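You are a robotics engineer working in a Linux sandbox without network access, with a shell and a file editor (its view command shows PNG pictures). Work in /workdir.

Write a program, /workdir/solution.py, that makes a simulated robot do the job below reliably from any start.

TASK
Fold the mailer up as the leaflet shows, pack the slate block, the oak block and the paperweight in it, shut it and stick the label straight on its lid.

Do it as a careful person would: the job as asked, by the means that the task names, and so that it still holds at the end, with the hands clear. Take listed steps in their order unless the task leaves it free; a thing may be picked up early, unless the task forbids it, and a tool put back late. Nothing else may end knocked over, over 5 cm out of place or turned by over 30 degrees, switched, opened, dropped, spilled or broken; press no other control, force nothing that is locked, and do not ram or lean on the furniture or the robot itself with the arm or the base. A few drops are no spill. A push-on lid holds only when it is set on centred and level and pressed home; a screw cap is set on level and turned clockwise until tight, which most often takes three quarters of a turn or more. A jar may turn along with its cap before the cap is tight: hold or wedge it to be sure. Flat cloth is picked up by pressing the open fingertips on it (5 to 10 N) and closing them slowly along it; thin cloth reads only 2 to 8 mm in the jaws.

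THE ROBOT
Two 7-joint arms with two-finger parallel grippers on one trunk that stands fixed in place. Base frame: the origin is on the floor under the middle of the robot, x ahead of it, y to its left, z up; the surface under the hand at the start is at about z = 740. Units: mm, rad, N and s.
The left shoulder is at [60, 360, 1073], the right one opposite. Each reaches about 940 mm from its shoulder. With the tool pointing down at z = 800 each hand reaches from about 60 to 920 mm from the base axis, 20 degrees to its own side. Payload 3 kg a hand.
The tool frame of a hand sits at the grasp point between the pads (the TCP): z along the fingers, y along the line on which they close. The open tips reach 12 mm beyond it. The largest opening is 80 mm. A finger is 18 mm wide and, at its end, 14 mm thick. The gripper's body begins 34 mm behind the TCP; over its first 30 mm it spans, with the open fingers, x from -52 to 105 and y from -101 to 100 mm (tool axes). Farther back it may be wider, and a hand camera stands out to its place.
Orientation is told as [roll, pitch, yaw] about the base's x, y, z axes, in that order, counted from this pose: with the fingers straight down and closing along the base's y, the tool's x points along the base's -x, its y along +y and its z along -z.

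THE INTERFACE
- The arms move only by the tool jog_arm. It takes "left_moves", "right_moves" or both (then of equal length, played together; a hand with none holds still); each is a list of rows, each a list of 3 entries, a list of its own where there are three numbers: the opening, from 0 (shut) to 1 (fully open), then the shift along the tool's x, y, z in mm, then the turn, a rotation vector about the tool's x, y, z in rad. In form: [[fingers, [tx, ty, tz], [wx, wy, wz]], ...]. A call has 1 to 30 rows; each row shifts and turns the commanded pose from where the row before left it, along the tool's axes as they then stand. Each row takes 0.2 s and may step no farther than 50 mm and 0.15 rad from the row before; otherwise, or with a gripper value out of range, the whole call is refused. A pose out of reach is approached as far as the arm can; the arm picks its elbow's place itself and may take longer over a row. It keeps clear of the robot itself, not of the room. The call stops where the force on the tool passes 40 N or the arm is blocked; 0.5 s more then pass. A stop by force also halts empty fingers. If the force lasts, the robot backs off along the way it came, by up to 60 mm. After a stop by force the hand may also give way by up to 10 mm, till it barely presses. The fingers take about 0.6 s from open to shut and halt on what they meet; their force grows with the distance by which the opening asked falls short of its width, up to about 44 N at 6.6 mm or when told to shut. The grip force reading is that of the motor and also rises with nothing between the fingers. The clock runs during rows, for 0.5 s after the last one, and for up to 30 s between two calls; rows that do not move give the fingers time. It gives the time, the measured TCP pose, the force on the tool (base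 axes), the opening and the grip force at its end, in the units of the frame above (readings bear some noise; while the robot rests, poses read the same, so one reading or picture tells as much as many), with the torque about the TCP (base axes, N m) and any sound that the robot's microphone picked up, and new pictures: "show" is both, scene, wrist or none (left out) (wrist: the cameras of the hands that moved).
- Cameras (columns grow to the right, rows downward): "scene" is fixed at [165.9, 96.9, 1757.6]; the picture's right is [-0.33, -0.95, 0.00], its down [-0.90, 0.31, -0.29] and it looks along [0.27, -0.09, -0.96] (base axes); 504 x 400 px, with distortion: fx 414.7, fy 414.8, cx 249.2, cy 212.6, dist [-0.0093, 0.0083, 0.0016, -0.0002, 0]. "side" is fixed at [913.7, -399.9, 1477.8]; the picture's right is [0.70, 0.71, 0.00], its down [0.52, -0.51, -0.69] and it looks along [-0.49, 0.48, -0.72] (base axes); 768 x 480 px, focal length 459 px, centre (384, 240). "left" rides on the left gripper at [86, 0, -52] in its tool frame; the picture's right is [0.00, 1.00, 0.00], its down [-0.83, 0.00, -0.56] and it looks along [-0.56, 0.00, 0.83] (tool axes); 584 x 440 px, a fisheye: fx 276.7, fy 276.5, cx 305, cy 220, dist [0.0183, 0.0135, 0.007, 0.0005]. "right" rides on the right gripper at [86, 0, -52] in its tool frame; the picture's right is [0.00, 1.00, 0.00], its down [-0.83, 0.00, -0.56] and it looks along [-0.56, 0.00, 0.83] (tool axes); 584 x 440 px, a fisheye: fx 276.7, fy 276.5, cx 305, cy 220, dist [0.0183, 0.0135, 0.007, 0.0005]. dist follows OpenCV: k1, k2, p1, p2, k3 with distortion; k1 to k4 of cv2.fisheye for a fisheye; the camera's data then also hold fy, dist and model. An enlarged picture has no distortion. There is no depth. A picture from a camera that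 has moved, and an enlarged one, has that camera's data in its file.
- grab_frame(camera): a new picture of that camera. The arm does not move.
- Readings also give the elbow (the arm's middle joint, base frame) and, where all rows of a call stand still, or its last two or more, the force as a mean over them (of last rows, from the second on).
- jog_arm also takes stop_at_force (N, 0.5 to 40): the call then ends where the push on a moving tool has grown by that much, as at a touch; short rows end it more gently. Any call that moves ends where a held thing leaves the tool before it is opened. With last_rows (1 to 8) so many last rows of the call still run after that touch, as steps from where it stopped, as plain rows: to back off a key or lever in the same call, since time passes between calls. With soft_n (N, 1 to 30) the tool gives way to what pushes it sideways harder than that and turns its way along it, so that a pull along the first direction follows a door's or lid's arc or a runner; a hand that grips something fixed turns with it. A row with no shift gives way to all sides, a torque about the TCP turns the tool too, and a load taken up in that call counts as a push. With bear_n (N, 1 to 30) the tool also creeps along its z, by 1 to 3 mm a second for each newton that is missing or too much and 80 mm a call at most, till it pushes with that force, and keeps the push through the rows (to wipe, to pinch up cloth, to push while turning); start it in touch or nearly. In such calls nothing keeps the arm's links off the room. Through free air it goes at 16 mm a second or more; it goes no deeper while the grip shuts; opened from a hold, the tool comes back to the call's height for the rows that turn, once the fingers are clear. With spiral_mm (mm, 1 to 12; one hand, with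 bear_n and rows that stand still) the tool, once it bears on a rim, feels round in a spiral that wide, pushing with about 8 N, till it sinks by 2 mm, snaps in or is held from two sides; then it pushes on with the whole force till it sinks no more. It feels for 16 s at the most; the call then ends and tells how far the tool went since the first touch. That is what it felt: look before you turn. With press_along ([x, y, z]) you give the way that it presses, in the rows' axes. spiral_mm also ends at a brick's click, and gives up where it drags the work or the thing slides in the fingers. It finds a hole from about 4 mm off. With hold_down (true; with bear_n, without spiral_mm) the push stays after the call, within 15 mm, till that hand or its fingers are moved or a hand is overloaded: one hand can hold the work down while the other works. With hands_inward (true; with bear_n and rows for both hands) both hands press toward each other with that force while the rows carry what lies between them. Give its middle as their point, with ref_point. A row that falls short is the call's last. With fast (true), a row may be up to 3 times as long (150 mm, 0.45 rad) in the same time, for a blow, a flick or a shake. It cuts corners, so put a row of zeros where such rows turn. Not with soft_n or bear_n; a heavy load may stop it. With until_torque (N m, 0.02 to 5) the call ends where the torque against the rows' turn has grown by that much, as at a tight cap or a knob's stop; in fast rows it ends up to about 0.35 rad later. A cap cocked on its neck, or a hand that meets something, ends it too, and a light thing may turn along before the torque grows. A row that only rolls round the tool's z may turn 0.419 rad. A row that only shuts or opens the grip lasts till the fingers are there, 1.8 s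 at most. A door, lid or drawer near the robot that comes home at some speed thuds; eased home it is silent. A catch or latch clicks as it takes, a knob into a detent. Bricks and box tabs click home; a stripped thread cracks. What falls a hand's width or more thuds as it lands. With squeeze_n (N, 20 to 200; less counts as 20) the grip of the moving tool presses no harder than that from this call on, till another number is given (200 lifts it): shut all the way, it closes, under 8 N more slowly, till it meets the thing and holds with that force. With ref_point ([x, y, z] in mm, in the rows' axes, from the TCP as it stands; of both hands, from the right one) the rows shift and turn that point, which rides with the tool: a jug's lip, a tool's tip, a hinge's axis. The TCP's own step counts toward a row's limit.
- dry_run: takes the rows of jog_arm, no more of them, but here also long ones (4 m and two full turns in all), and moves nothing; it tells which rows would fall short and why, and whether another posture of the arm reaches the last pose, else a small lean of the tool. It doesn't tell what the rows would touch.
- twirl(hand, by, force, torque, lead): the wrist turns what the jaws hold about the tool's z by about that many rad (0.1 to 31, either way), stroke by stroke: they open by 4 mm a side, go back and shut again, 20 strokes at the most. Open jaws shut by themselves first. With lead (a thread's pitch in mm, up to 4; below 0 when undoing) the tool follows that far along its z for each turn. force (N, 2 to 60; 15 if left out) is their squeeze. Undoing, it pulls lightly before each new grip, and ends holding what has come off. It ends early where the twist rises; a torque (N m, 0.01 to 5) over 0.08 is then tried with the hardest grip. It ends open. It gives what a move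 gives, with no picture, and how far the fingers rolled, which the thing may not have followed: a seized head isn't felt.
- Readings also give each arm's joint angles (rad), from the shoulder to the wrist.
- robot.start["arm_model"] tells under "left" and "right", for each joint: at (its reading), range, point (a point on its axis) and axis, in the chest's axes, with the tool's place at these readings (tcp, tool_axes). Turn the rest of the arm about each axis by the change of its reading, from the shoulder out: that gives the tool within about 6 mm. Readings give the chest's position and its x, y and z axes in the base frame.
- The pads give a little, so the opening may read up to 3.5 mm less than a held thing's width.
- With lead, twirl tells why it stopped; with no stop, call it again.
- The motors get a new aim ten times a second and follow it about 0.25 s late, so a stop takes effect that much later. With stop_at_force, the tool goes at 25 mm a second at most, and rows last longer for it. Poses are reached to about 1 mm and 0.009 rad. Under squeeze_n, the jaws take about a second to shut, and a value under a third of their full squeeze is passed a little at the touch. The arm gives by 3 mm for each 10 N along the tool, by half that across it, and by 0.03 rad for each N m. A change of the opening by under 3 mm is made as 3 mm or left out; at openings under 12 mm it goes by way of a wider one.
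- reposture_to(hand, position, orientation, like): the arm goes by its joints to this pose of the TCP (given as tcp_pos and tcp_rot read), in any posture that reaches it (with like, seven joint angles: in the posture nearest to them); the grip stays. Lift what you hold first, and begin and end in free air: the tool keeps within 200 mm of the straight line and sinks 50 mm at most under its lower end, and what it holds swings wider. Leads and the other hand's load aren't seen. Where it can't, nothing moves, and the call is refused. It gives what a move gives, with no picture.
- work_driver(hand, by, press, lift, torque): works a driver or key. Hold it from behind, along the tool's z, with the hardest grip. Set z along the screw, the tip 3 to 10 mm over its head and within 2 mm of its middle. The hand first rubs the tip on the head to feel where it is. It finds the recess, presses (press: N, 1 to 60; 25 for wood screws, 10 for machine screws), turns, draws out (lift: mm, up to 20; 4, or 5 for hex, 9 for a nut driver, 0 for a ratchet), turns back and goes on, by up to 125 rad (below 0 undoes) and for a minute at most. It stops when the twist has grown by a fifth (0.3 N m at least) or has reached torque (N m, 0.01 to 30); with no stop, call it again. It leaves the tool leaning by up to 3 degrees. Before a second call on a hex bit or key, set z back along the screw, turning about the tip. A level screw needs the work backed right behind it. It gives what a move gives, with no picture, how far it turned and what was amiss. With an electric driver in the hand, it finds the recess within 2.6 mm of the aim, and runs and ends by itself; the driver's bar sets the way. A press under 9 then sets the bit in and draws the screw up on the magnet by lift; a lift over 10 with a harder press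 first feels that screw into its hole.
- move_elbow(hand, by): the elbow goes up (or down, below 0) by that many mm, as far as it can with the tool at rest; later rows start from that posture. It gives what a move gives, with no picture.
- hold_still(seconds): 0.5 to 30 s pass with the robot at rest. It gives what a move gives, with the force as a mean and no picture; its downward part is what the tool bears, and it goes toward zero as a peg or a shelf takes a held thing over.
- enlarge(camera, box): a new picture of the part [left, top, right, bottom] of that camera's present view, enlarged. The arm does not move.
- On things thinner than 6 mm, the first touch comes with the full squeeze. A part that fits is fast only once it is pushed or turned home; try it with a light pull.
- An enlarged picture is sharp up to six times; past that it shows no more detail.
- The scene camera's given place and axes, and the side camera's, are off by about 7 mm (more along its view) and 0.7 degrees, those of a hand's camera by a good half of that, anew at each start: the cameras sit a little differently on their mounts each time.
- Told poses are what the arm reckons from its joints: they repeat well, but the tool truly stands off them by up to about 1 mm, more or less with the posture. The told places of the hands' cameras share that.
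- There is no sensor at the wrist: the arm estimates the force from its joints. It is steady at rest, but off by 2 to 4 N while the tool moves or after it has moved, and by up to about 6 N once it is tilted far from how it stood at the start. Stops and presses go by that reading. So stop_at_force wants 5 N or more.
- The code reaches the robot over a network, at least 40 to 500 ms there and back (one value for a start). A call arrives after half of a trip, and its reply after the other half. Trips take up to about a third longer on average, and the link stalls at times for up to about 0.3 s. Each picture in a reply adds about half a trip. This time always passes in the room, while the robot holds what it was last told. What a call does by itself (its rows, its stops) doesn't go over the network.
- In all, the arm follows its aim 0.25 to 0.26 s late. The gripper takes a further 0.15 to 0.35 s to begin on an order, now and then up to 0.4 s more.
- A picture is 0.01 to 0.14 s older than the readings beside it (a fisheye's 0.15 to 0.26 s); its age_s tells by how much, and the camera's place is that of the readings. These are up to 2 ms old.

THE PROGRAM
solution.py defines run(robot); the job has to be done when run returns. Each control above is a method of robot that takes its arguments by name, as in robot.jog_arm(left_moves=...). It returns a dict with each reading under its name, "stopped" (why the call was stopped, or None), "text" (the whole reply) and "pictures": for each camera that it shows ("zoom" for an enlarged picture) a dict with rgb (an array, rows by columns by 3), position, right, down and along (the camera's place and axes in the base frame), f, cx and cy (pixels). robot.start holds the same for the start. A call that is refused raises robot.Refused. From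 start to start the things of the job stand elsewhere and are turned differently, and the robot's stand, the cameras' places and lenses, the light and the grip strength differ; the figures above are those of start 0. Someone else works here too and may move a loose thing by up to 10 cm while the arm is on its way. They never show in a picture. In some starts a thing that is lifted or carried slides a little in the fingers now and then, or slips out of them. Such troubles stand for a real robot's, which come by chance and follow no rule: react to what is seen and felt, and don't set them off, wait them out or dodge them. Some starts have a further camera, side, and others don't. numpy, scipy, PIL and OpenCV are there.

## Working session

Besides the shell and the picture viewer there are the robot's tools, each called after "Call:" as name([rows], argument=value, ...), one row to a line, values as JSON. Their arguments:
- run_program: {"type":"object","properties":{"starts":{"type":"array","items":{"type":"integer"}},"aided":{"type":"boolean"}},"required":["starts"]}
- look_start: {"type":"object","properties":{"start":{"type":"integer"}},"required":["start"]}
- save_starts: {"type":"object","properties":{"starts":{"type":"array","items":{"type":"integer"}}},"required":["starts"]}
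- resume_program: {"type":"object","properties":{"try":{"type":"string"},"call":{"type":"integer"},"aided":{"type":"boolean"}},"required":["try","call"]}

Start 0 reads:
t: 0.0
left_tcp_pos: [510.2, 319.4, 1005.4]
left_tcp_rot: [-0.001, 0.0, 0.001]
left_wrist_force: [0.0, 0.0, 0.0]
left_ft_torque: [0.0, 0.0, 0.0]
left_gripper_width: 79.9
left_grasp_force: 0.1
left_joint angles: [0.014, -0.201, 0.075, 2.477, 0.019, 0.864, 0.077]
left_elbow: [77.9, 354.0, 1398.8]
right_tcp_pos: [494.2, -173.8, 1011.4]
right_tcp_rot: [0.0, -0.002, -0.002]
right_wrist_force: [0.0, 0.0, 0.0]
right_ft_torque: [0.0, 0.0, 0.0]
right_gripper_width: 79.9
right_grasp_force: 0.1
right_joint angles: [0.307, -0.148, 0.096, 2.405, 0.019, 0.883, 0.393]
right_elbow: [90.0, -342.0, 1398.1]
chest position: [0.2, 0.1, 1073.1]
chest axes: [[1.0, -0.0002, 0.0], [0.0002, 1.0, 0.0], [0.0, 0.0, 1.0]]
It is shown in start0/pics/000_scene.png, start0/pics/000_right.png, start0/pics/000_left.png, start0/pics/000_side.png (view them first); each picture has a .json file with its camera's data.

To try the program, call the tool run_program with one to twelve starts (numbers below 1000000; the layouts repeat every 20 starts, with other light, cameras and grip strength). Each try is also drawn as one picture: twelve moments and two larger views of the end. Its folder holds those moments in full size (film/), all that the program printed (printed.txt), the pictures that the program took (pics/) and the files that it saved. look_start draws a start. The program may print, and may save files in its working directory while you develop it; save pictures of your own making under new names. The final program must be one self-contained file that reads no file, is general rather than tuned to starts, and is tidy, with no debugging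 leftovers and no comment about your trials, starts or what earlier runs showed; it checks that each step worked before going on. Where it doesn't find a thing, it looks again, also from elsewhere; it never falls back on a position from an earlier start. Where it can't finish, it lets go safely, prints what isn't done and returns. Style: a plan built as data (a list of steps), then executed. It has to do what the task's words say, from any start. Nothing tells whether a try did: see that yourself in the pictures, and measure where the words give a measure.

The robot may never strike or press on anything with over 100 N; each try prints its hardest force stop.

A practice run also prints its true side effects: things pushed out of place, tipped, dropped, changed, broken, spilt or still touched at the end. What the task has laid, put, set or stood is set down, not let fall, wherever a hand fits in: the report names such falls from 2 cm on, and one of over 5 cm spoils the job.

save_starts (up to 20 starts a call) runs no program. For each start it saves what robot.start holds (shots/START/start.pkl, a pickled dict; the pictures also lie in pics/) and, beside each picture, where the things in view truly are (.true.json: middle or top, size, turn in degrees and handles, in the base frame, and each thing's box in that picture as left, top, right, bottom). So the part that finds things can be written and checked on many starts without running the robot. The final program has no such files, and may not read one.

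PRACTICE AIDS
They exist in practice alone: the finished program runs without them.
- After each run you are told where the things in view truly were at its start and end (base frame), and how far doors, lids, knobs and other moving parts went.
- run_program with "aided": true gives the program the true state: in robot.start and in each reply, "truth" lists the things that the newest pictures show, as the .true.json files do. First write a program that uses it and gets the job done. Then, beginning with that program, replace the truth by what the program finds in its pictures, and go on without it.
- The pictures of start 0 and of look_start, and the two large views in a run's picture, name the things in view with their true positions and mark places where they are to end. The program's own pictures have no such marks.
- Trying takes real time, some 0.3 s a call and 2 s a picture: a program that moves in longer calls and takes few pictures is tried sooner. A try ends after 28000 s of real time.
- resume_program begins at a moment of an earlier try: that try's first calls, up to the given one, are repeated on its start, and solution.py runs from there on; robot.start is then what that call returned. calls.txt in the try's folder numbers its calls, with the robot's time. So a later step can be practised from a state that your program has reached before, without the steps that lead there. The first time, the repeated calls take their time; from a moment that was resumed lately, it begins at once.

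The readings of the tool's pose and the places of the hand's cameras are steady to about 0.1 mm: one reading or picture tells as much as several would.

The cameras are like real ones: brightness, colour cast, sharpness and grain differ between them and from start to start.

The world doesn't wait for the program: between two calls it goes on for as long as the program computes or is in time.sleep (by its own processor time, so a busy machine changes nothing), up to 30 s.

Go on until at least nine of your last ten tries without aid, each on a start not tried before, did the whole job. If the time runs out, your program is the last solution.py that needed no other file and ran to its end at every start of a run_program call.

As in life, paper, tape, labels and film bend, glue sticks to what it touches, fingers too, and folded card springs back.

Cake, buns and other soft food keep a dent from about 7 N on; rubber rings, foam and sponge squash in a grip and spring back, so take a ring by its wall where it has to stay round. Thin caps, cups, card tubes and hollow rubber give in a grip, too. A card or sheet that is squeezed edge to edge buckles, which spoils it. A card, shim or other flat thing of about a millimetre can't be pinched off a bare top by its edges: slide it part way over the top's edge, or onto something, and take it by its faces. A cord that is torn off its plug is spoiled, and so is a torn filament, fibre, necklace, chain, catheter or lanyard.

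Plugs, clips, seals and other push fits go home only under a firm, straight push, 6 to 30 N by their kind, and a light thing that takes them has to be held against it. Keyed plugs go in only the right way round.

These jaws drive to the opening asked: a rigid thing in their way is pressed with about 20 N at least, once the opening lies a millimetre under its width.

```bash
cd /workdir; ls -laR . | head -50; cat start0/pics/*.json; nproc; free -g; python3 --version
```

```text
.:
total 16
drwxr-xr-x  4 agent agent 4096 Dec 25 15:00 .
drwxr-xr-x 22 root  root  4096 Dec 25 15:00 ..
drwxr-xr-x  2 agent agent 4096 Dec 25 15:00 pics
drwxr-xr-x  3 agent agent 4096 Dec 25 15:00 start0

./pics:
total 8
drwxr-xr-x 2 agent agent 4096 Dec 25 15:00 .
drwxr-xr-x 4 agent agent 4096 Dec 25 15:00 ..

./start0:
total 12
drwxr-xr-x 3 agent agent 4096 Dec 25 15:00 .
drwxr-xr-x 4 agent agent 4096 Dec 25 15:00 ..
drwxr-xr-x 2 agent agent 4096 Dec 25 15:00 pics

./start0/pics:
total 1668
drwxr-xr-x 2 agent agent   4096 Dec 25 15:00 .
drwxr-xr-x 3 agent agent   4096 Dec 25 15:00 ..
-rw-r--r-- 1 agent agent    266 Jan  1  1970 000_left.json
-rw-r--r-- 1 agent agent 373129 Jan  1  1970 000_left.png
-rw-r--r-- 1 agent agent    267 Jan  1  1970 000_right.json
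-rw-r--r-- 1 agent agent 385563 Jan  1  1970 000_right.png
-rw-r--r-- 1 agent agent    273 Jan  1  1970 000_scene.json
-rw-r--r-- 1 agent agent 280559 Jan  1  1970 000_scene.png
-rw-r--r-- 1 agent agent    194 Jan  1  1970 000_side.json
-rw-r--r-- 1 agent agent 632681 Jan  1  1970 000_side.png
{"position": [423.7, 319.0, 1057.4], "right": [-0.0022, 1.0, 0.0014], "down": [0.8268, 0.001, 0.5624], "along": [0.5624, 0.0025, -0.8268], "f": 276.7, "cx": 305.0, "cy": 220.0, "fy": 276.5, "dist": [0.0183, 0.0135, 0.007, 0.0005], "model": "fisheye", "age_s": 0.183}{"position": [408.4, -173.3, 1063.4], "right": [0.001, 1.0, 0.0014], "down": [0.8267, -0.0016, 0.5627], "along": [0.5627, 0.0007, -0.8267], "f": 276.7, "cx": 305.0, "cy": 220.0, "fy": 276.5, "dist": [0.0183, 0.0135, 0.007, 0.0005], "model": "fisheye", "age_s": 0.216}{"position": [165.9, 96.9, 1757.6], "right": [-0.326, -0.9454, 0.0], "down": [-0.9047, 0.312, -0.2903], "along": [0.2744, -0.0946, -0.9569], "f": 414.7, "cx": 249.2, "cy": 212.6, "fy": 414.8, "dist": [-0.0093, 0.0083, 0.0016, -0.0002, 0], "model": "radial", "age_s": 0.035}{"position": [913.7, -399.9, 1477.8], "right": [0.6991, 0.715, 0.0], "down": [0.5177, -0.5062, -0.6897], "along": [-0.4932, 0.4822, -0.7241], "f": 458.8, "cx": 384.0, "cy": 240.0, "age_s": 0.02}2
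               total        used        free      shared  buff/cache   available
Mem:               3           0           3           0           0           3
Swap:              0           0           0
Python 3.13.15
```

View /workdir/start0/pics/000_scene.png

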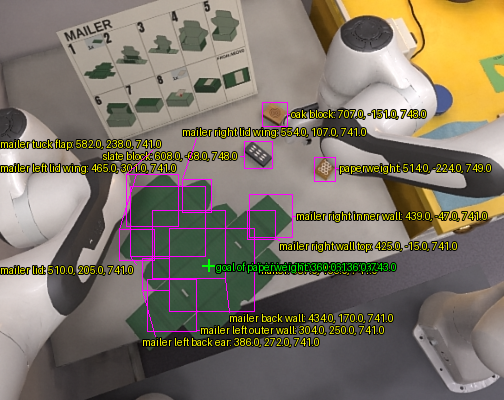

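View /workdir/start0/pics/000_side.png

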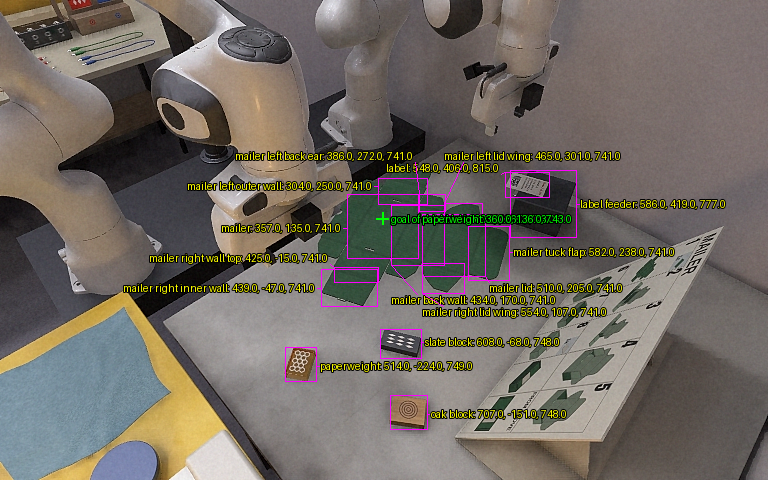

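View /workdir/start0/pics/000_left.png

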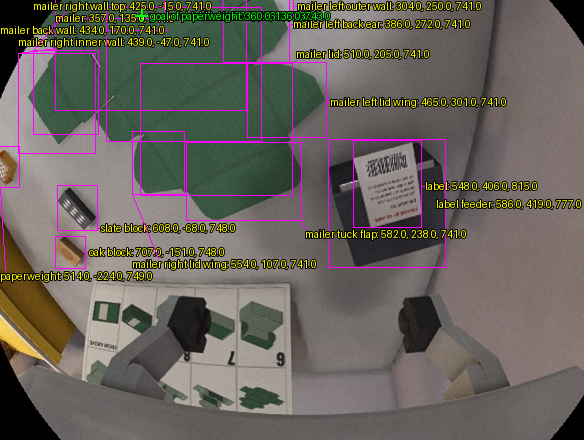

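View /workdir/start0/pics/000_right.png

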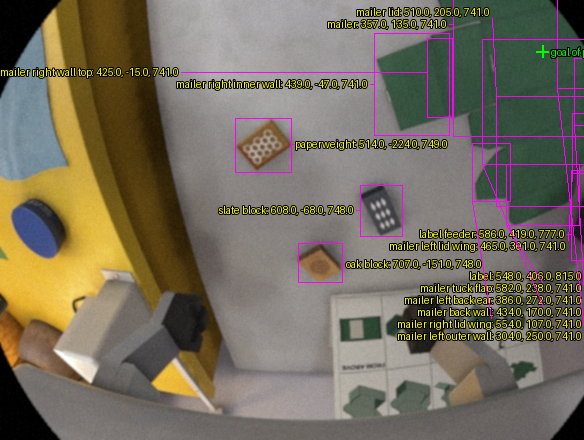

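Call:
save_starts(starts=[0,1,2,3,4,5,6,7,8,9,10,11,12,13,14,15,16,17,18,19])

```text
shots/0: start.pkl, pics/000_scene.true.json, pics/000_right.true.json, pics/000_left.true.json, pics/000_side.true.json
shots/1: start.pkl, pics/000_scene.true.json, pics/000_right.true.json, pics/000_left.true.json, pics/000_side.true.json
shots/2: start.pkl, pics/000_scene.true.json, pics/000_right.true.json, pics/000_left.true.json, pics/000_side.true.json
shots/3: start.pkl, pics/000_scene.true.json, pics/000_right.true.json, pics/000_left.true.json, pics/000_side.true.json
shots/4: start.pkl, pics/000_scene.true.json, pics/000_right.true.json, pics/000_left.true.json, pics/000_side.true.json
shots/5: start.pkl, pics/000_scene.true.json, pics/000_right.true.json, pics/000_left.true.json, pics/000_side.true.json
shots/6: start.pkl, pics/000_scene.true.json, pics/000_right.true.json, pics/000_left.true.json, pics/000_side.true.json
shots/7: start.pkl, pics/000_scene.true.json, pics/000_right.true.json, pics/000_left.true.json, pics/000_side.true.json
shots/8: start.pkl, pics/000_scene.true.json, pics/000_right.true.json, pics/000_left.true.json, pics/000_side.true.json
shots/9: start.pkl, pics/000_scene.true.json, pics/000_right.true.json, pics/000_left.true.json, pics/000_side.true.json
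shots/10: start.pkl, pics/000_scene.true.json, pics/000_right.true.json, pics/000_left.true.json, pics/000_side.true.json
shots/11: start.pkl, pics/000_scene.true.json, pics/000_right.true.json, pics/000_left.true.json, pics/000_side.true.json
shots/12: start.pkl, pics/000_scene.true.json, pics/000_right.true.json, pics/000_left.true.json, pics/000_side.true.json
shots/13: start.pkl, pics/000_scene.true.json, pics/000_right.true.json, pics/000_left.true.json, pics/000_side.true.json
shots/14: start.pkl, pics/000_scene.true.json, pics/000_right.true.json, pics/000_left.true.json, pics/000_side.true.json
shots/15: start.pkl, pics/000_scene.true.json, pics/000_right.true.json, pics/000_left.true.json, pics/000_side.true.json
shots/16: start.pkl, pics/000_scene.true.json, pics/000_right.true.json, pics/000_left.true.json, pics/000_side.true.json
shots/17: start.pkl, pics/000_scene.true.json, pics/000_right.true.json, pics/000_left.true.json, pics/000_side.true.json
shots/18: start.pkl, pics/000_scene.true.json, pics/000_right.true.json, pics/000_left.true.json, pics/000_side.true.json
shots/19: start.pkl, pics/000_scene.true.json, pics/000_right.true.json, pics/000_left.true.json, pics/000_side.true.json
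```

```bash
cd /workdir; ls -R shots/0 shots/1; python3 -c "
import pickle,json
s=pickle.load(open('shots/0/start.pkl','rb'))
for k,v in s.items():
    if k=='pictures':
        for c,p in v.items(): print(c,{a:(b if a!='rgb' else b.shape) for a,b in p.items()})
    else: print(k,':',v)
for c in ['scene','side','left','right']:
    print(c); 
    d=json.load(open(f'shots/0/pics/000_{c}.true.json'))
    for t in (d if isinstance(d,list) else d.items()): print(t)
"
```

```text
shots/0:
pics
start.pkl

shots/0/pics:
000_left.json
000_left.png
000_left.true.json
000_right.json
000_right.png
000_right.true.json
000_scene.json
000_scene.png
000_scene.true.json
000_side.json
000_side.png
000_side.true.json

shots/1:
pics
start.pkl

shots/1/pics:
000_left.json
000_left.png
000_left.true.json
000_right.json
000_right.png
000_right.true.json
000_scene.json
000_scene.png
000_scene.true.json
000_side.json
000_side.png
000_side.true.json
stopped : None
text : t: 0.0
left_tcp_pos: [510.2, 319.4, 1005.4]
left_tcp_rot: [-0.001, 0.0, 0.001]
left_wrist_force: [0.0, 0.0, 0.0]
left_ft_torque: [0.0, 0.0, 0.0]
left_gripper_width: 79.9
left_grasp_force: 0.1
left_joint angles: [0.014, -0.201, 0.075, 2.477, 0.019, 0.864, 0.077]
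left_elbow: [77.9, 354.0, 1398.8]
right_tcp_pos: [494.2, -173.8, 1011.4]
right_tcp_rot: [0.0, -0.002, -0.002]
right_wrist_force: [0.0, 0.0, 0.0]
right_ft_torque: [0.0, 0.0, 0.0]
right_gripper_width: 79.9
right_grasp_force: 0.1
right_joint angles: [0.307, -0.148, 0.096, 2.405, 0.019, 0.883, 0.393]
right_elbow: [90.0, -342.0, 1398.1]
chest position: [0.2, 0.1, 1073.1]
chest axes: [[1.0, -0.0002, 0.0], [0.0002, 1.0, 0.0], [0.0, 0.0, 1.0]]
t : 0.0
left_tcp_pos : [510.2, 319.4, 1005.4]
left_tcp_rot : [-0.001, 0.0, 0.001]
left_wrist_force : [0.0, 0.0, 0.0]
left_ft_torque : [0.0, 0.0, 0.0]
left_gripper_width : 79.9
left_grasp_force : 0.1
left_joint angles : [0.014, -0.201, 0.075, 2.477, 0.019, 0.864, 0.077]
left_elbow : [77.9, 354.0, 1398.8]
right_tcp_pos : [494.2, -173.8, 1011.4]
right_tcp_rot : [0.0, -0.002, -0.002]
right_wrist_force : [0.0, 0.0, 0.0]
right_ft_torque : [0.0, 0.0, 0.0]
right_gripper_width : 79.9
right_grasp_force : 0.1
right_joint angles : [0.307, -0.148, 0.096, 2.405, 0.019, 0.883, 0.393]
right_elbow : [90.0, -342.0, 1398.1]
chest position : [0.2, 0.1, 1073.1]
chest axes : [[1.0, -0.0002, 0.0], [0.0002, 1.0, 0.0], [0.0, 0.0, 1.0]]
scene {'position': array([ 165.9,   96.9, 1757.6]), 'right': array([-0.326 , -0.9454,  0.    ]), 'down': array([-0.9047,  0.312 , -0.2903]), 'along': array([ 0.2744, -0.0946, -0.9569]), 'f': 414.7, 'cx': 249.2, 'cy': 212.6, 'fy': 414.8, 'dist': array([-0.0093,  0.0083,  0.0016, -0.0002,  0.    ]), 'model': 'radial', 'age_s': 0.035, 'rgb': (400, 504, 3)}
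right {'position': array([ 408.4, -173.3, 1063.4]), 'right': array([0.001 , 1.    , 0.0014]), 'down': array([ 0.8267, -0.0016,  0.5627]), 'along': array([ 5.627e-01,  7.000e-04, -8.267e-01]), 'f': 276.7, 'cx': 305.0, 'cy': 220.0, 'fy': 276.5, 'dist': array([0.0183, 0.0135, 0.007 , 0.0005]), 'model': 'fisheye', 'age_s': 0.216, 'rgb': (440, 584, 3)}
left {'position': array([ 423.7,  319. , 1057.4]), 'right': array([-0.0022,  1.    ,  0.0014]), 'down': array([0.8268, 0.001 , 0.5624]), 'along': array([ 0.5624,  0.0025, -0.8268]), 'f': 276.7, 'cx': 305.0, 'cy': 220.0, 'fy': 276.5, 'dist': array([0.0183, 0.0135, 0.007 , 0.0005]), 'model': 'fisheye', 'age_s': 0.183, 'rgb': (440, 584, 3)}
side {'position': array([ 913.7, -399.9, 1477.8]), 'right': array([0.6991, 0.715 , 0.    ]), 'down': array([ 0.5177, -0.5062, -0.6897]), 'along': array([-0.4932,  0.4822, -0.7241]), 'f': 458.8, 'cx': 384.0, 'cy': 240.0, 'age_s': 0.02, 'rgb': (480, 768, 3)}
arm_model : {'left': {'at': [0.01414, -0.20001, 0.0754, 2.4768, 0.0185, 0.86359, 0.07749], 'range': [[-2.86234, 2.86234], [-1.72788, 1.72788], [-2.86234, 2.86234], [0.10472, 3.03687], [-2.86234, 2.86234], [-0.57596, 3.12414], [-3.64774, 2.07694]], 'point': [[60.0, 360.0, 0.0], [60.0, 360.0, 0.0], [-2.8, 360.9, 309.7], [77.7, 353.5, 326.0], [422.3, 325.9, 139.5], [422.3, 325.9, 139.5], [510.1, 319.3, 32.6]], 'axis': [[0.0, 0.0, -1.0], [0.0141, 0.9999, 0.0], [0.1987, -0.0028, -0.9801], [0.0879, 0.996, 0.015], [-0.7585, 0.0572, 0.6491], [0.0759, 0.9971, 0.0009], [-0.0009, -0.0008, 1.0]], 'slides': [False, False, False, False, False, False, False], 'tcp': [510.2, 319.4, -67.4], 'tool_axes': [[-1.0, -0.0015, -0.0009], [-0.0015, 1.0, 0.0008], [0.0009, 0.0008, -1.0]]}, 'right': {'at': [0.30753, -0.14905, 0.09617, 2.40541, 0.01868, 0.88314, 0.39218],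 'range': [[-2.86234, 2.86234], [-1.72788, 1.72788], [-2.86234, 2.86234], [0.10472, 3.03687], [-2.86234, 2.86234], [-0.57596, 3.12414], [-3.64774, 2.07694]], 'point': [[60.0, -360.0, 0.0], [60.0, -360.0, 0.0], [15.3, -374.2, 312.5], [90.3, -342.1, 324.7], [412.7, -207.6, 145.2], [412.7, -207.6, 145.2], [494.2, -174.0, 38.4]], 'axis': [[0.0, 0.0, 1.0], [-0.3026, 0.9531, 0.0], [-0.1415, -0.0449, 0.9889], [-0.3917, 0.92, -0.0143], [0.7153, 0.2948, -0.6336], [-0.3809, 0.9246, 0.0002], [0.0014, 0.0007, -1.0]], 'slides': [False, False, False, False, False, False, False], 'tcp': [494.4, -173.9, -61.6], 'tool_axes': [[-1.0, 0.0014, -0.0014], [0.0014, 1.0, 0.0007], [0.0014, 0.0007, -1.0]]}}
scene
('time_s', 0.0)
('things', [{'name': 'mailer', 'centre': [357.0, 135.0, 741.0], 'size': [186.0, 103.0, 3.0], 'yaw': -65.0, 'tilt': 0, 'foot_top_z': [740.0, 743.0], 'box': [169, 228, 254, 311]}, {'name': 'slate block', 'centre': [608.0, -68.0, 748.0], 'size': [70.0, 34.0, 16.0], 'yaw': -150.0, 'tilt': 0, 'foot_top_z': [740.0, 756.0], 'box': [244, 141, 272, 168]}, {'name': 'mailer inside', 'top': [360.0, 136.0, 743.0], 'size': [142.0, 76.0], 'yaw': -65.0}, {'name': 'oak block', 'centre': [707.0, -151.0, 748.0], 'size': [56.0, 44.0, 16.0], 'yaw': -143.0, 'tilt': 0, 'foot_top_z': [740.0, 756.0], 'box': [262, 102, 287, 126]}, {'name': 'paperweight', 'centre': [514.0, -224.0, 749.0], 'size': [52.0, 40.0, 18.0], 'yaw': -55.0, 'tilt': 0, 'foot_top_z': [740.0, 758.0], 'box': [314, 157, 335, 181]}, {'name': 'label', 'centre': [548.0, 406.0, 815.0], 'size': [60.0, 85.0, 0.0], 'yaw': -72.0, 'tilt': 0, 'foot_top_z': [814.0, 816.0]}, {'name': 'label feeder', 'centre': [586.0, 419.0, 777.0], 'size': [120.0, 118.0, 75.0], 'yaw': -72.0, 'tilt': 0, 'foot_top_z': [740.0, 815.0]}, {'name': 'mailer left lid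 wing', 'centre': [465.0, 301.0, 741.0], 'handles': [[463.0, 328.0, 741.0]], 'moves': 'turns', 'axis': [0.91, 0.42, 0.0], 'pivot': [474.0, 278.0, 741.0], 'now': 0.0, 'shut_open': [90.0, 0.0], 'box': [119, 229, 154, 260]}, {'name': 'mailer tuck flap', 'centre': [582.0, 238.0, 741.0], 'handles': [[602.0, 247.0, 741.0]], 'moves': 'turns', 'axis': [0.42, -0.91, 0.0], 'pivot': [555.0, 225.0, 741.0], 'now': -0.0, 'shut_open': [90.0, 0.0], 'box': [126, 174, 178, 226]}, {'name': 'mailer lid', 'centre': [510.0, 205.0, 741.0], 'moves': 'turns', 'axis': [0.42, -0.91, 0.0], 'pivot': [464.0, 184.0, 741.0], 'now': -0.0, 'shut_open': [90.0, 0.0], 'box': [130, 186, 205, 256]}, {'name': 'mailer left back ear', 'centre': [386.0, 272.0, 741.0], 'handles': [[375.0, 285.0, 741.0]], 'moves': 'turns', 'axis': [0.91, 0.42, 0.0], 'pivot': [397.0, 252.0, 741.0], 'now': 0.0, 'shut_open': [90.0, 0.0], 'box': [142, 258, 169, 290]}, {'name': 'mailer right inner wall', 'centre': [439.0, -47.0, 741.0], 'handles': [[450.0, -70.0, 741.0]], 'moves': 'turns', 'axis': [-0.91, -0.42, 0.0], 'pivot': [426.0, -17.0, 741.0], 'now': -0.0, 'shut_open': [90.0, 0.0], 'box': [249, 194, 292, 237]}, {'name': 'mailer back wall', 'centre': [434.0, 170.0, 741.0], 'moves': 'turns', 'axis': [0.42, -0.91, 0.0], 'pivot': [403.0, 156.0, 741.0], 'now': -0.0, 'shut_open': [90.0, 0.0], 'box': [152, 210, 225, 278]}, {'name': 'mailer right wall top', 'centre': [425.0, -15.0, 741.0], 'moves': 'turns', 'axis': [-0.91, -0.42, 0.0], 'pivot': [423.0, -11.0, 741.0], 'now': -0.0, 'shut_open': [90.0, 0.0], 'box': [247, 210, 275, 239]}, {'name': 'mailer right lid wing', 'centre': [554.0, 107.0, 741.0], 'handles': [[573.0, 88.0, 741.0]], 'moves': 'turns', 'axis': [-0.91, -0.42, 0.0], 'pivot': [542.0, 129.0, 741.0], 'now': 0.0, 'shut_open': [90.0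, 0.0], 'box': [182, 179, 211, 212]}, {'name': 'mailer left outer wall', 'centre': [304.0, 250.0, 741.0], 'moves': 'turns', 'axis': [0.91, 0.42, 0.0], 'pivot': [318.0, 219.0, 741.0], 'now': -0.0, 'shut_open': [90.0, 0.0], 'box': [147, 279, 196, 331]}])
side
('time_s', 0.0)
('things', [{'name': 'mailer', 'centre': [357.0, 135.0, 741.0], 'size': [186.0, 103.0, 3.0], 'yaw': -65.0, 'tilt': 0, 'foot_top_z': [740.0, 743.0], 'box': [347, 194, 418, 258]}, {'name': 'slate block', 'centre': [608.0, -68.0, 748.0], 'size': [70.0, 34.0, 16.0], 'yaw': -150.0, 'tilt': 0, 'foot_top_z': [740.0, 756.0], 'box': [380, 329, 421, 358]}, {'name': 'mailer inside', 'top': [360.0, 136.0, 743.0], 'size': [142.0, 76.0], 'yaw': -65.0}, {'name': 'oak block', 'centre': [707.0, -151.0, 748.0], 'size': [56.0, 44.0, 16.0], 'yaw': -143.0, 'tilt': 0, 'foot_top_z': [740.0, 756.0], 'box': [390, 395, 427, 429]}, {'name': 'paperweight', 'centre': [514.0, -224.0, 749.0], 'size': [52.0, 40.0, 18.0], 'yaw': -55.0, 'tilt': 0, 'foot_top_z': [740.0, 758.0], 'box': [285, 347, 316, 381]}, {'name': 'label', 'centre': [548.0, 406.0, 815.0], 'size': [60.0, 85.0, 0.0], 'yaw': -72.0, 'tilt': 0, 'foot_top_z': [814.0, 816.0], 'box': [505, 172, 549, 197]}, {'name': 'label feeder', 'centre': [586.0, 419.0, 777.0], 'size': [120.0, 118.0, 75.0], 'yaw': -72.0, 'tilt': 0, 'foot_top_z': [740.0, 815.0], 'box': [510, 170, 576, 237]}, {'name': 'mailer left lid wing', 'centre': [465.0, 301.0, 741.0], 'handles': [[463.0, 328.0, 741.0]], 'moves': 'turns', 'axis': [0.91, 0.42, 0.0], 'pivot': [474.0, 278.0, 741.0], 'now': 0.0, 'shut_open': [90.0, 0.0], 'box': [444, 203, 482, 223]}, {'name': 'mailer tuck flap', 'centre': [582.0, 238.0, 741.0], 'handles': [[602.0, 247.0, 741.0]], 'moves': 'turns', 'axis': [0.42, -0.91, 0.0], 'pivot': [555.0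, 225.0, 741.0], 'now': -0.0, 'shut_open': [90.0, 0.0], 'box': [468, 226, 509, 280]}, {'name': 'mailer lid', 'centre': [510.0, 205.0, 741.0], 'moves': 'turns', 'axis': [0.42, -0.91, 0.0], 'pivot': [464.0, 184.0, 741.0], 'now': -0.0, 'shut_open': [90.0, 0.0], 'box': [422, 214, 485, 276]}, {'name': 'mailer left back ear', 'centre': [386.0, 272.0, 741.0], 'handles': [[375.0, 285.0, 741.0]], 'moves': 'turns', 'axis': [0.91, 0.42, 0.0], 'pivot': [397.0, 252.0, 741.0], 'now': 0.0, 'shut_open': [90.0, 0.0], 'box': [419, 194, 445, 211]}, {'name': 'mailer right inner wall', 'centre': [439.0, -47.0, 741.0], 'handles': [[450.0, -70.0, 741.0]], 'moves': 'turns', 'axis': [-0.91, -0.42, 0.0], 'pivot': [426.0, -17.0, 741.0], 'now': -0.0, 'shut_open': [90.0, 0.0], 'box': [321, 269, 377, 306]}, {'name': 'mailer back wall', 'centre': [434.0, 170.0, 741.0], 'moves': 'turns', 'axis': [0.42, -0.91, 0.0], 'pivot': [403.0, 156.0, 741.0], 'now': -0.0, 'shut_open': [90.0, 0.0], 'box': [391, 205, 444, 265]}, {'name': 'mailer right wall top', 'centre': [425.0, -15.0, 741.0], 'moves': 'turns', 'axis': [-0.91, -0.42, 0.0], 'pivot': [423.0, -11.0, 741.0], 'now': -0.0, 'shut_open': [90.0, 0.0], 'box': [334, 267, 378, 282]}, {'name': 'mailer right lid wing', 'centre': [554.0, 107.0, 741.0], 'handles': [[573.0, 88.0, 741.0]], 'moves': 'turns', 'axis': [-0.91, -0.42, 0.0], 'pivot': [542.0, 129.0, 741.0], 'now': 0.0, 'shut_open': [90.0, 0.0], 'box': [422, 263, 464, 293]}, {'name': 'mailer left outer wall', 'centre': [304.0, 250.0, 741.0], 'moves': 'turns', 'axis': [0.91, 0.42, 0.0], 'pivot': [318.0, 219.0, 741.0], 'now': -0.0, 'shut_open': [90.0, 0.0], 'box': [378, 178, 427, 204]}])
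left
('time_s', 0.0)
('things', [{'name': 'mailer', 'centre': [357.0, 135.0, 741.0], 'size': [186.0, 103.0, 3.0], 'yaw': -65.0, 'tilt': 0, 'foot_top_z': [740.0, 743.0], 'box': [55, -75, 246, 110]}, {'name': 'slate block', 'centre': [608.0, -68.0, 748.0], 'size': [70.0, 34.0, 16.0], 'yaw': -150.0, 'tilt': 0, 'foot_top_z': [740.0, 756.0], 'box': [57, 185, 97, 230]}, {'name': 'mailer inside', 'top': [360.0, 136.0, 743.0], 'size': [142.0, 76.0], 'yaw': -65.0}, {'name': 'oak block', 'centre': [707.0, -151.0, 748.0], 'size': [56.0, 44.0, 16.0], 'yaw': -143.0, 'tilt': 0, 'foot_top_z': [740.0, 756.0], 'box': [55, 236, 85, 268]}, {'name': 'paperweight', 'centre': [514.0, -224.0, 749.0], 'size': [52.0, 40.0, 18.0], 'yaw': -55.0, 'tilt': 0, 'foot_top_z': [740.0, 758.0], 'box': [-8, 146, 19, 187]}, {'name': 'label', 'centre': [548.0, 406.0, 815.0], 'size': [60.0, 85.0, 0.0], 'yaw': -72.0, 'tilt': 0, 'foot_top_z': [814.0, 816.0], 'box': [353, 140, 421, 227]}, {'name': 'label feeder', 'centre': [586.0, 419.0, 777.0], 'size': [120.0, 118.0, 75.0], 'yaw': -72.0, 'tilt': 0, 'foot_top_z': [740.0, 815.0], 'box': [328, 139, 445, 267]}, {'name': 'mailer left lid wing', 'centre': [465.0, 301.0, 741.0], 'handles': [[463.0, 328.0, 741.0]], 'moves': 'turns', 'axis': [0.91, 0.42, 0.0], 'pivot': [474.0, 278.0, 741.0], 'now': 0.0, 'shut_open': [90.0, 0.0], 'box': [247, 62, 326, 137]}, {'name': 'mailer tuck flap', 'centre': [582.0, 238.0, 741.0], 'handles': [[602.0, 247.0, 741.0]], 'moves': 'turns', 'axis': [0.42, -0.91, 0.0], 'pivot': [555.0, 225.0, 741.0], 'now': -0.0, 'shut_open': [90.0, 0.0], 'box': [186, 142, 301, 220]}, {'name': 'mailer lid', 'centre': [510.0, 205.0, 741.0], 'moves': 'turns', 'axis': [0.42, -0.91, 0.0], 'pivot': [464.0, 184.0, 741.0], 'now': -0.0, 'shut_open': [90.0, 0.0], 'box':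 [140, 63, 292, 195]}, {'name': 'mailer left back ear', 'centre': [386.0, 272.0, 741.0], 'handles': [[375.0, 285.0, 741.0]], 'moves': 'turns', 'axis': [0.91, 0.42, 0.0], 'pivot': [397.0, 252.0, 741.0], 'now': 0.0, 'shut_open': [90.0, 0.0], 'box': [223, -8, 289, 62]}, {'name': 'mailer right inner wall', 'centre': [439.0, -47.0, 741.0], 'handles': [[450.0, -70.0, 741.0]], 'moves': 'turns', 'axis': [-0.91, -0.42, 0.0], 'pivot': [426.0, -17.0, 741.0], 'now': -0.0, 'shut_open': [90.0, 0.0], 'box': [18, 53, 95, 153]}, {'name': 'mailer back wall', 'centre': [434.0, 170.0, 741.0], 'moves': 'turns', 'axis': [0.42, -0.91, 0.0], 'pivot': [403.0, 156.0, 741.0], 'now': -0.0, 'shut_open': [90.0, 0.0], 'box': [106, 7, 261, 141]}, {'name': 'mailer right wall top', 'centre': [425.0, -15.0, 741.0], 'moves': 'turns', 'axis': [-0.91, -0.42, 0.0], 'pivot': [423.0, -11.0, 741.0], 'now': -0.0, 'shut_open': [90.0, 0.0], 'box': [33, 50, 98, 134]}, {'name': 'mailer right lid wing', 'centre': [554.0, 107.0, 741.0], 'handles': [[573.0, 88.0, 741.0]], 'moves': 'turns', 'axis': [-0.91, -0.42, 0.0], 'pivot': [542.0, 129.0, 741.0], 'now': 0.0, 'shut_open': [90.0, 0.0], 'box': [132, 131, 184, 194]}, {'name': 'mailer left outer wall', 'centre': [304.0, 250.0, 741.0], 'moves': 'turns', 'axis': [0.91, 0.42, 0.0], 'pivot': [318.0, 219.0, 741.0], 'now': -0.0, 'shut_open': [90.0, 0.0], 'box': [164, -103, 293, 19]}])
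right
('time_s', 0.0)
('things', [{'name': 'mailer', 'centre': [357.0, 135.0, 741.0], 'size': [186.0, 103.0, 3.0], 'yaw': -65.0, 'tilt': 0, 'foot_top_z': [740.0, 743.0], 'box': [453, -49, 622, 136]}, {'name': 'slate block', 'centre': [608.0, -68.0, 748.0], 'size': [70.0, 34.0, 16.0], 'yaw': -150.0, 'tilt': 0, 'foot_top_z': [740.0, 756.0], 'box': [360, 185, 402, 236]}, {'name': 'mailer inside', 'top': [360.0, 136.0, 743.0], 'size': [142.0, 76.0], 'yaw': -65.0}, {'name': 'oak block', 'centre': [707.0, -151.0, 748.0], 'size': [56.0, 44.0, 16.0], 'yaw': -143.0, 'tilt': 0, 'foot_top_z': [740.0, 756.0], 'box': [298, 243, 342, 282]}, {'name': 'paperweight', 'centre': [514.0, -224.0, 749.0], 'size': [52.0, 40.0, 18.0], 'yaw': -55.0, 'tilt': 0, 'foot_top_z': [740.0, 758.0], 'box': [235, 118, 291, 172]}, {'name': 'label', 'centre': [548.0, 406.0, 815.0], 'size': [60.0, 85.0, 0.0], 'yaw': -72.0, 'tilt': 0, 'foot_top_z': [814.0, 816.0], 'box': [614, 186, 638, 232]}, {'name': 'label feeder', 'centre': [586.0, 419.0, 777.0], 'size': [120.0, 118.0, 75.0], 'yaw': -72.0, 'tilt': 0, 'foot_top_z': [740.0, 815.0], 'box': [571, 170, 638, 260]}, {'name': 'mailer left lid wing', 'centre': [465.0, 301.0, 741.0], 'handles': [[463.0, 328.0, 741.0]], 'moves': 'turns', 'axis': [0.91, 0.42, 0.0], 'pivot': [474.0, 278.0, 741.0], 'now': 0.0, 'shut_open': [90.0, 0.0], 'box': [572, 113, 609, 173]}, {'name': 'mailer tuck flap', 'centre': [582.0, 238.0, 741.0], 'handles': [[602.0, 247.0, 741.0]], 'moves': 'turns', 'axis': [0.42, -0.91, 0.0], 'pivot': [555.0, 225.0, 741.0], 'now': -0.0, 'shut_open': [90.0, 0.0], 'box': [506, 164, 579, 225]}, {'name': 'mailer lid', 'centre': [510.0, 205.0, 741.0], 'moves': 'turns', 'axis': [0.42, -0.91, 0.0], 'pivot': [464.0, 184.0, 741.0], 'now': -0.0, 'shut_open': [90.0,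 0.0], 'box': [496, 96, 593, 206]}, {'name': 'mailer left back ear', 'centre': [386.0, 272.0, 741.0], 'handles': [[375.0, 285.0, 741.0]], 'moves': 'turns', 'axis': [0.91, 0.42, 0.0], 'pivot': [397.0, 252.0, 741.0], 'now': 0.0, 'shut_open': [90.0, 0.0], 'box': [574, 58, 618, 125]}, {'name': 'mailer right inner wall', 'centre': [439.0, -47.0, 741.0], 'handles': [[450.0, -70.0, 741.0]], 'moves': 'turns', 'axis': [-0.91, -0.42, 0.0], 'pivot': [426.0, -17.0, 741.0], 'now': -0.0, 'shut_open': [90.0, 0.0], 'box': [374, 33, 449, 135]}, {'name': 'mailer back wall', 'centre': [434.0, 170.0, 741.0], 'moves': 'turns', 'axis': [0.42, -0.91, 0.0], 'pivot': [403.0, 156.0, 741.0], 'now': -0.0, 'shut_open': [90.0, 0.0], 'box': [482, 39, 604, 164]}, {'name': 'mailer right wall top', 'centre': [425.0, -15.0, 741.0], 'moves': 'turns', 'axis': [-0.91, -0.42, 0.0], 'pivot': [423.0, -11.0, 741.0], 'now': -0.0, 'shut_open': [90.0, 0.0], 'box': [427, 38, 452, 117]}, {'name': 'mailer right lid wing', 'centre': [554.0, 107.0, 741.0], 'handles': [[573.0, 88.0, 741.0]], 'moves': 'turns', 'axis': [-0.91, -0.42, 0.0], 'pivot': [542.0, 129.0, 741.0], 'now': 0.0, 'shut_open': [90.0, 0.0], 'box': [472, 143, 510, 201]}, {'name': 'mailer left outer wall', 'centre': [304.0, 250.0, 741.0], 'moves': 'turns', 'axis': [0.91, 0.42, 0.0], 'pivot': [318.0, 219.0, 741.0], 'now': -0.0, 'shut_open': [90.0, 0.0], 'box': [557, -20, 623, 88]}])
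```

```bash
cd /workdir; mkdir -p tmp; cat > tmp/sheet.py <<'E'
import pickle,json,cv2,numpy as np
ims=[]
for i in range(20):
    s=pickle.load(open(f'shots/{i}/start.pkl','rb'))
    im=s['pictures']['scene']['rgb'][:,:,::-1].copy()
    cv2.putText(im,str(i),(5,25),0,0.9,(0,0,255),2)
    ims.append(cv2.resize(im,(504,400)))
    T={}
    for c in s['pictures']:
        for t in json.load(open(f'shots/{i}/pics/000_{c}.true.json'))['things']: T[t['name']]=t
    def f(n): 
        t=T.get(n); 
        return '-' if t is None else f"{[int(x) for x in t['centre']]} {[int(x) for x in t['size']]} {int(t['yaw'])}"
    print(i,list(s['pictures']),'M',f('mailer'),'| S',f('slate block'),'| O',f('oak block'),'| P',f('paperweight'),'| L',f('label'),'| F',f('label feeder'), [n for n in T if not n.startswith('mailer') and n not in('slate block','oak block','paperweight','label','label feeder')])
for k in range(2):
    rows=[np.hstack(ims[k*12+r*4:k*12+r*4+4]) for r in range(3) if k*12+r*4<20]
    cv2.imwrite(f'tmp/sheet{k}.png',np.vstack(rows))
E
python3 tmp/sheet.py
```

```text
0 ['scene', 'right', 'left', 'side'] M [357, 135, 741] [186, 103, 3] -65 | S [608, -68, 748] [70, 34, 16] -150 | O [707, -151, 748] [56, 44, 16] -143 | P [514, -224, 749] [52, 40, 18] -55 | L [548, 406, 815] [60, 85, 0] -72 | F [586, 419, 777] [120, 118, 75] -72 []
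1 ['scene', 'right', 'left', 'side'] M [612, 166, 741] [186, 103, 3] 177 | S [634, -288, 748] [70, 34, 16] 50 | O [725, -261, 748] [56, 44, 16] -24 | P [569, -191, 749] [52, 40, 18] 28 | L [641, 435, 815] [60, 85, 0] -90 | F [681, 435, 777] [120, 118, 75] -90 ['silver polish tin lid', 'silver polish tin']
2 ['scene', 'right', 'left', 'side'] M [471, 0, 741] [186, 103, 3] -68 | S [669, -121, 748] [70, 34, 16] -83 | O [579, -265, 748] [56, 44, 16] 3 | P [421, -274, 749] [52, 40, 18] -80 | L [689, 335, 815] [60, 85, 0] -80 | F [729, 342, 777] [120, 118, 75] -80 ['silver polish tin lid', 'silver polish tin', 'lamp plug', 'polishing cloth']
3 ['scene', 'right', 'left', 'side'] M [644, 215, 741] [186, 103, 3] -35 | S [705, -178, 748] [70, 34, 16] -93 | O [508, 22, 748] [56, 44, 16] 2 | P [458, -54, 749] [52, 40, 18] 125 | L [565, 516, 815] [60, 85, 0] -92 | F [605, 515, 777] [120, 118, 75] -92 []
4 ['scene', 'right', 'left', 'side'] M [358, 77, 741] [186, 103, 3] -74 | S [545, -211, 748] [70, 34, 16] -137 | O [641, -278, 748] [56, 44, 16] 62 | P [608, -115, 749] [52, 40, 18] -73 | L [566, 387, 815] [60, 85, 0] -122 | F [600, 366, 777] [120, 118, 75] -122 []
5 ['scene', 'right', 'left', 'side'] M [543, 164, 741] [186, 103, 3] -99 | S [696, -118, 748] [70, 34, 16] -97 | O [619, -36, 748] [56, 44, 16] -175 | P [474, -141, 749] [52, 40, 18] 60 | L [720, 420, 815] [60, 85, 0] -122 | F - ['silver polish tin lid', 'silver polish tin', 'lamp plug', 'polishing cloth']
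6 ['scene', 'right', 'left', 'side'] M [562, 141, 741] [186, 103, 3] -55 | S [675, -180, 748] [70, 34, 16] -86 | O [784, -316, 748] [56, 44, 16] -102 | P [612, -241, 749] [52, 40, 18] -172 | L [742, 436, 815] [60, 85, 0] -100 | F [782, 429, 777] [120, 118, 75] -100 ['silver polish tin lid', 'silver polish tin', 'polishing cloth', 'lamp plug']
7 ['scene', 'right', 'left', 'side'] M [611, 207, 742] [186, 103, 3] -100 | S [701, -182, 748] [70, 34, 16] -124 | O [681, -299, 748] [56, 44, 16] -125 | P [767, -47, 749] [52, 40, 18] -128 | L [755, 388, 815] [60, 85, 0] -102 | F - ['polishing cloth']
8 ['scene', 'right', 'left', 'side'] M [555, 78, 741] [186, 103, 3] -90 | S [777, -94, 748] [70, 34, 16] -9 | O [777, -162, 748] [56, 44, 16] 4 | P [607, -241, 749] [52, 40, 18] -11 | L [692, 383, 815] [60, 85, 0] -107 | F - []
9 ['scene', 'right', 'left', 'side'] M [356, 194, 741] [186, 103, 3] -97 | S [605, -1, 748] [70, 34, 16] -135 | O [422, -135, 748] [56, 44, 16] 94 | P [514, -164, 749] [52, 40, 18] 42 | L [448, 459, 815] [60, 85, 0] -52 | F [480, 484, 777] [120, 118, 75] -52 ['silver polish tin lid']
10 ['scene', 'right', 'left', 'side'] M [387, 94, 741] [186, 103, 3] -128 | S [683, -136, 748] [70, 34, 16] 97 | O [537, -265, 748] [56, 44, 16] 153 | P [552, -171, 749] [52, 40, 18] 69 | L [622, 342, 815] [60, 85, 0] -64 | F [658, 359, 777] [120, 118, 75] -64 ['silver polish tin lid', 'silver polish tin']
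11 ['scene', 'right', 'left', 'side'] M [350, 243, 741] [186, 103, 3] -115 | S [422, -46, 748] [70, 34, 16] -8 | O [520, -85, 748] [56, 44, 16] -6 | P [509, 26, 749] [52, 40, 18] -40 | L [536, 454, 815] [60, 85, 0] -116 | F [573, 437, 777] [120, 118, 75] -116 []
12 ['scene', 'right', 'left', 'side'] M [484, 141, 741] [186, 103, 3] -129 | S [701, -135, 748] [70, 34, 16] 49 | O [595, -157, 748] [56, 44, 16] -124 | P [792, -147, 749] [52, 40, 18] -95 | L [695, 438, 815] [60, 85, 0] -115 | F [731, 421, 777] [120, 118, 75] -115 ['silver polish tin lid', 'silver polish tin', 'polishing cloth']
13 ['scene', 'right', 'left', 'side'] M [459, 174, 741] [186, 103, 3] 150 | S [719, -74, 748] [70, 34, 16] 42 | O [639, -233, 748] [56, 44, 16] 38 | P [542, -130, 749] [52, 40, 18] -57 | L [643, 427, 815] [60, 85, 0] -67 | F - ['lamp plug', 'silver polish tin lid']
14 ['scene', 'right', 'left', 'side'] M [364, 50, 741] [186, 103, 3] -78 | S [692, -154, 748] [70, 34, 16] 94 | O [603, -119, 748] [56, 44, 16] -155 | P [684, 31, 749] [52, 40, 18] 82 | L [430, 490, 815] [60, 85, 0] -124 | F [463, 468, 777] [120, 118, 75] -124 ['silver polish tin lid', 'silver polish tin', 'polishing cloth']
15 ['scene', 'right', 'left', 'side'] M [375, 118, 741] [186, 103, 3] -120 | S [679, -91, 748] [70, 34, 16] 163 | O [614, -231, 748] [56, 44, 16] -137 | P [527, -216, 749] [52, 40, 18] 97 | L [612, 353, 815] [60, 85, 0] -58 | F [646, 375, 777] [120, 118, 75] -58 ['silver polish tin lid', 'silver polish tin']
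16 ['scene', 'right', 'left', 'side'] M [525, 28, 741] [186, 103, 3] -2 | S [704, -99, 748] [70, 34, 16] -112 | O [647, -202, 748] [56, 44, 16] -29 | P [492, -184, 749] [52, 40, 18] -17 | L [697, 447, 815] [60, 85, 0] -111 | F [735, 433, 777] [120, 118, 75] -111 ['silver polish tin lid']
17 ['scene', 'right', 'left', 'side'] M [535, 118, 741] [186, 103, 3] -71 | S [431, -170, 748] [70, 34, 16] -37 | O [605, -190, 748] [56, 44, 16] -127 | P [765, -137, 749] [52, 40, 18] 159 | L [543, 395, 815] [60, 85, 0] -82 | F [584, 400, 777] [120, 118, 75] -82 ['lamp plug', 'silver polish tin lid', 'silver polish tin']
18 ['scene', 'right', 'left', 'side'] M [523, 149, 741] [186, 103, 3] -88 | S [814, -150, 748] [70, 34, 16] -90 | O [659, -68, 748] [56, 44, 16] -178 | P [729, -253, 749] [52, 40, 18] -1 | L [647, 379, 815] [60, 85, 0] -83 | F [687, 384, 777] [120, 118, 75] -83 []
19 ['scene', 'right', 'left', 'side'] M [381, 53, 741] [186, 103, 3] -71 | S [643, -136, 748] [70, 34, 16] 156 | O [552, -152, 748] [56, 44, 16] -166 | P [321, -218, 749] [52, 40, 18] -45 | L [545, 410, 815] [60, 85, 0] -78 | F [584, 418, 777] [120, 118, 75] -78 ['silver polish tin lid', 'silver polish tin', 'polishing cloth']
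```

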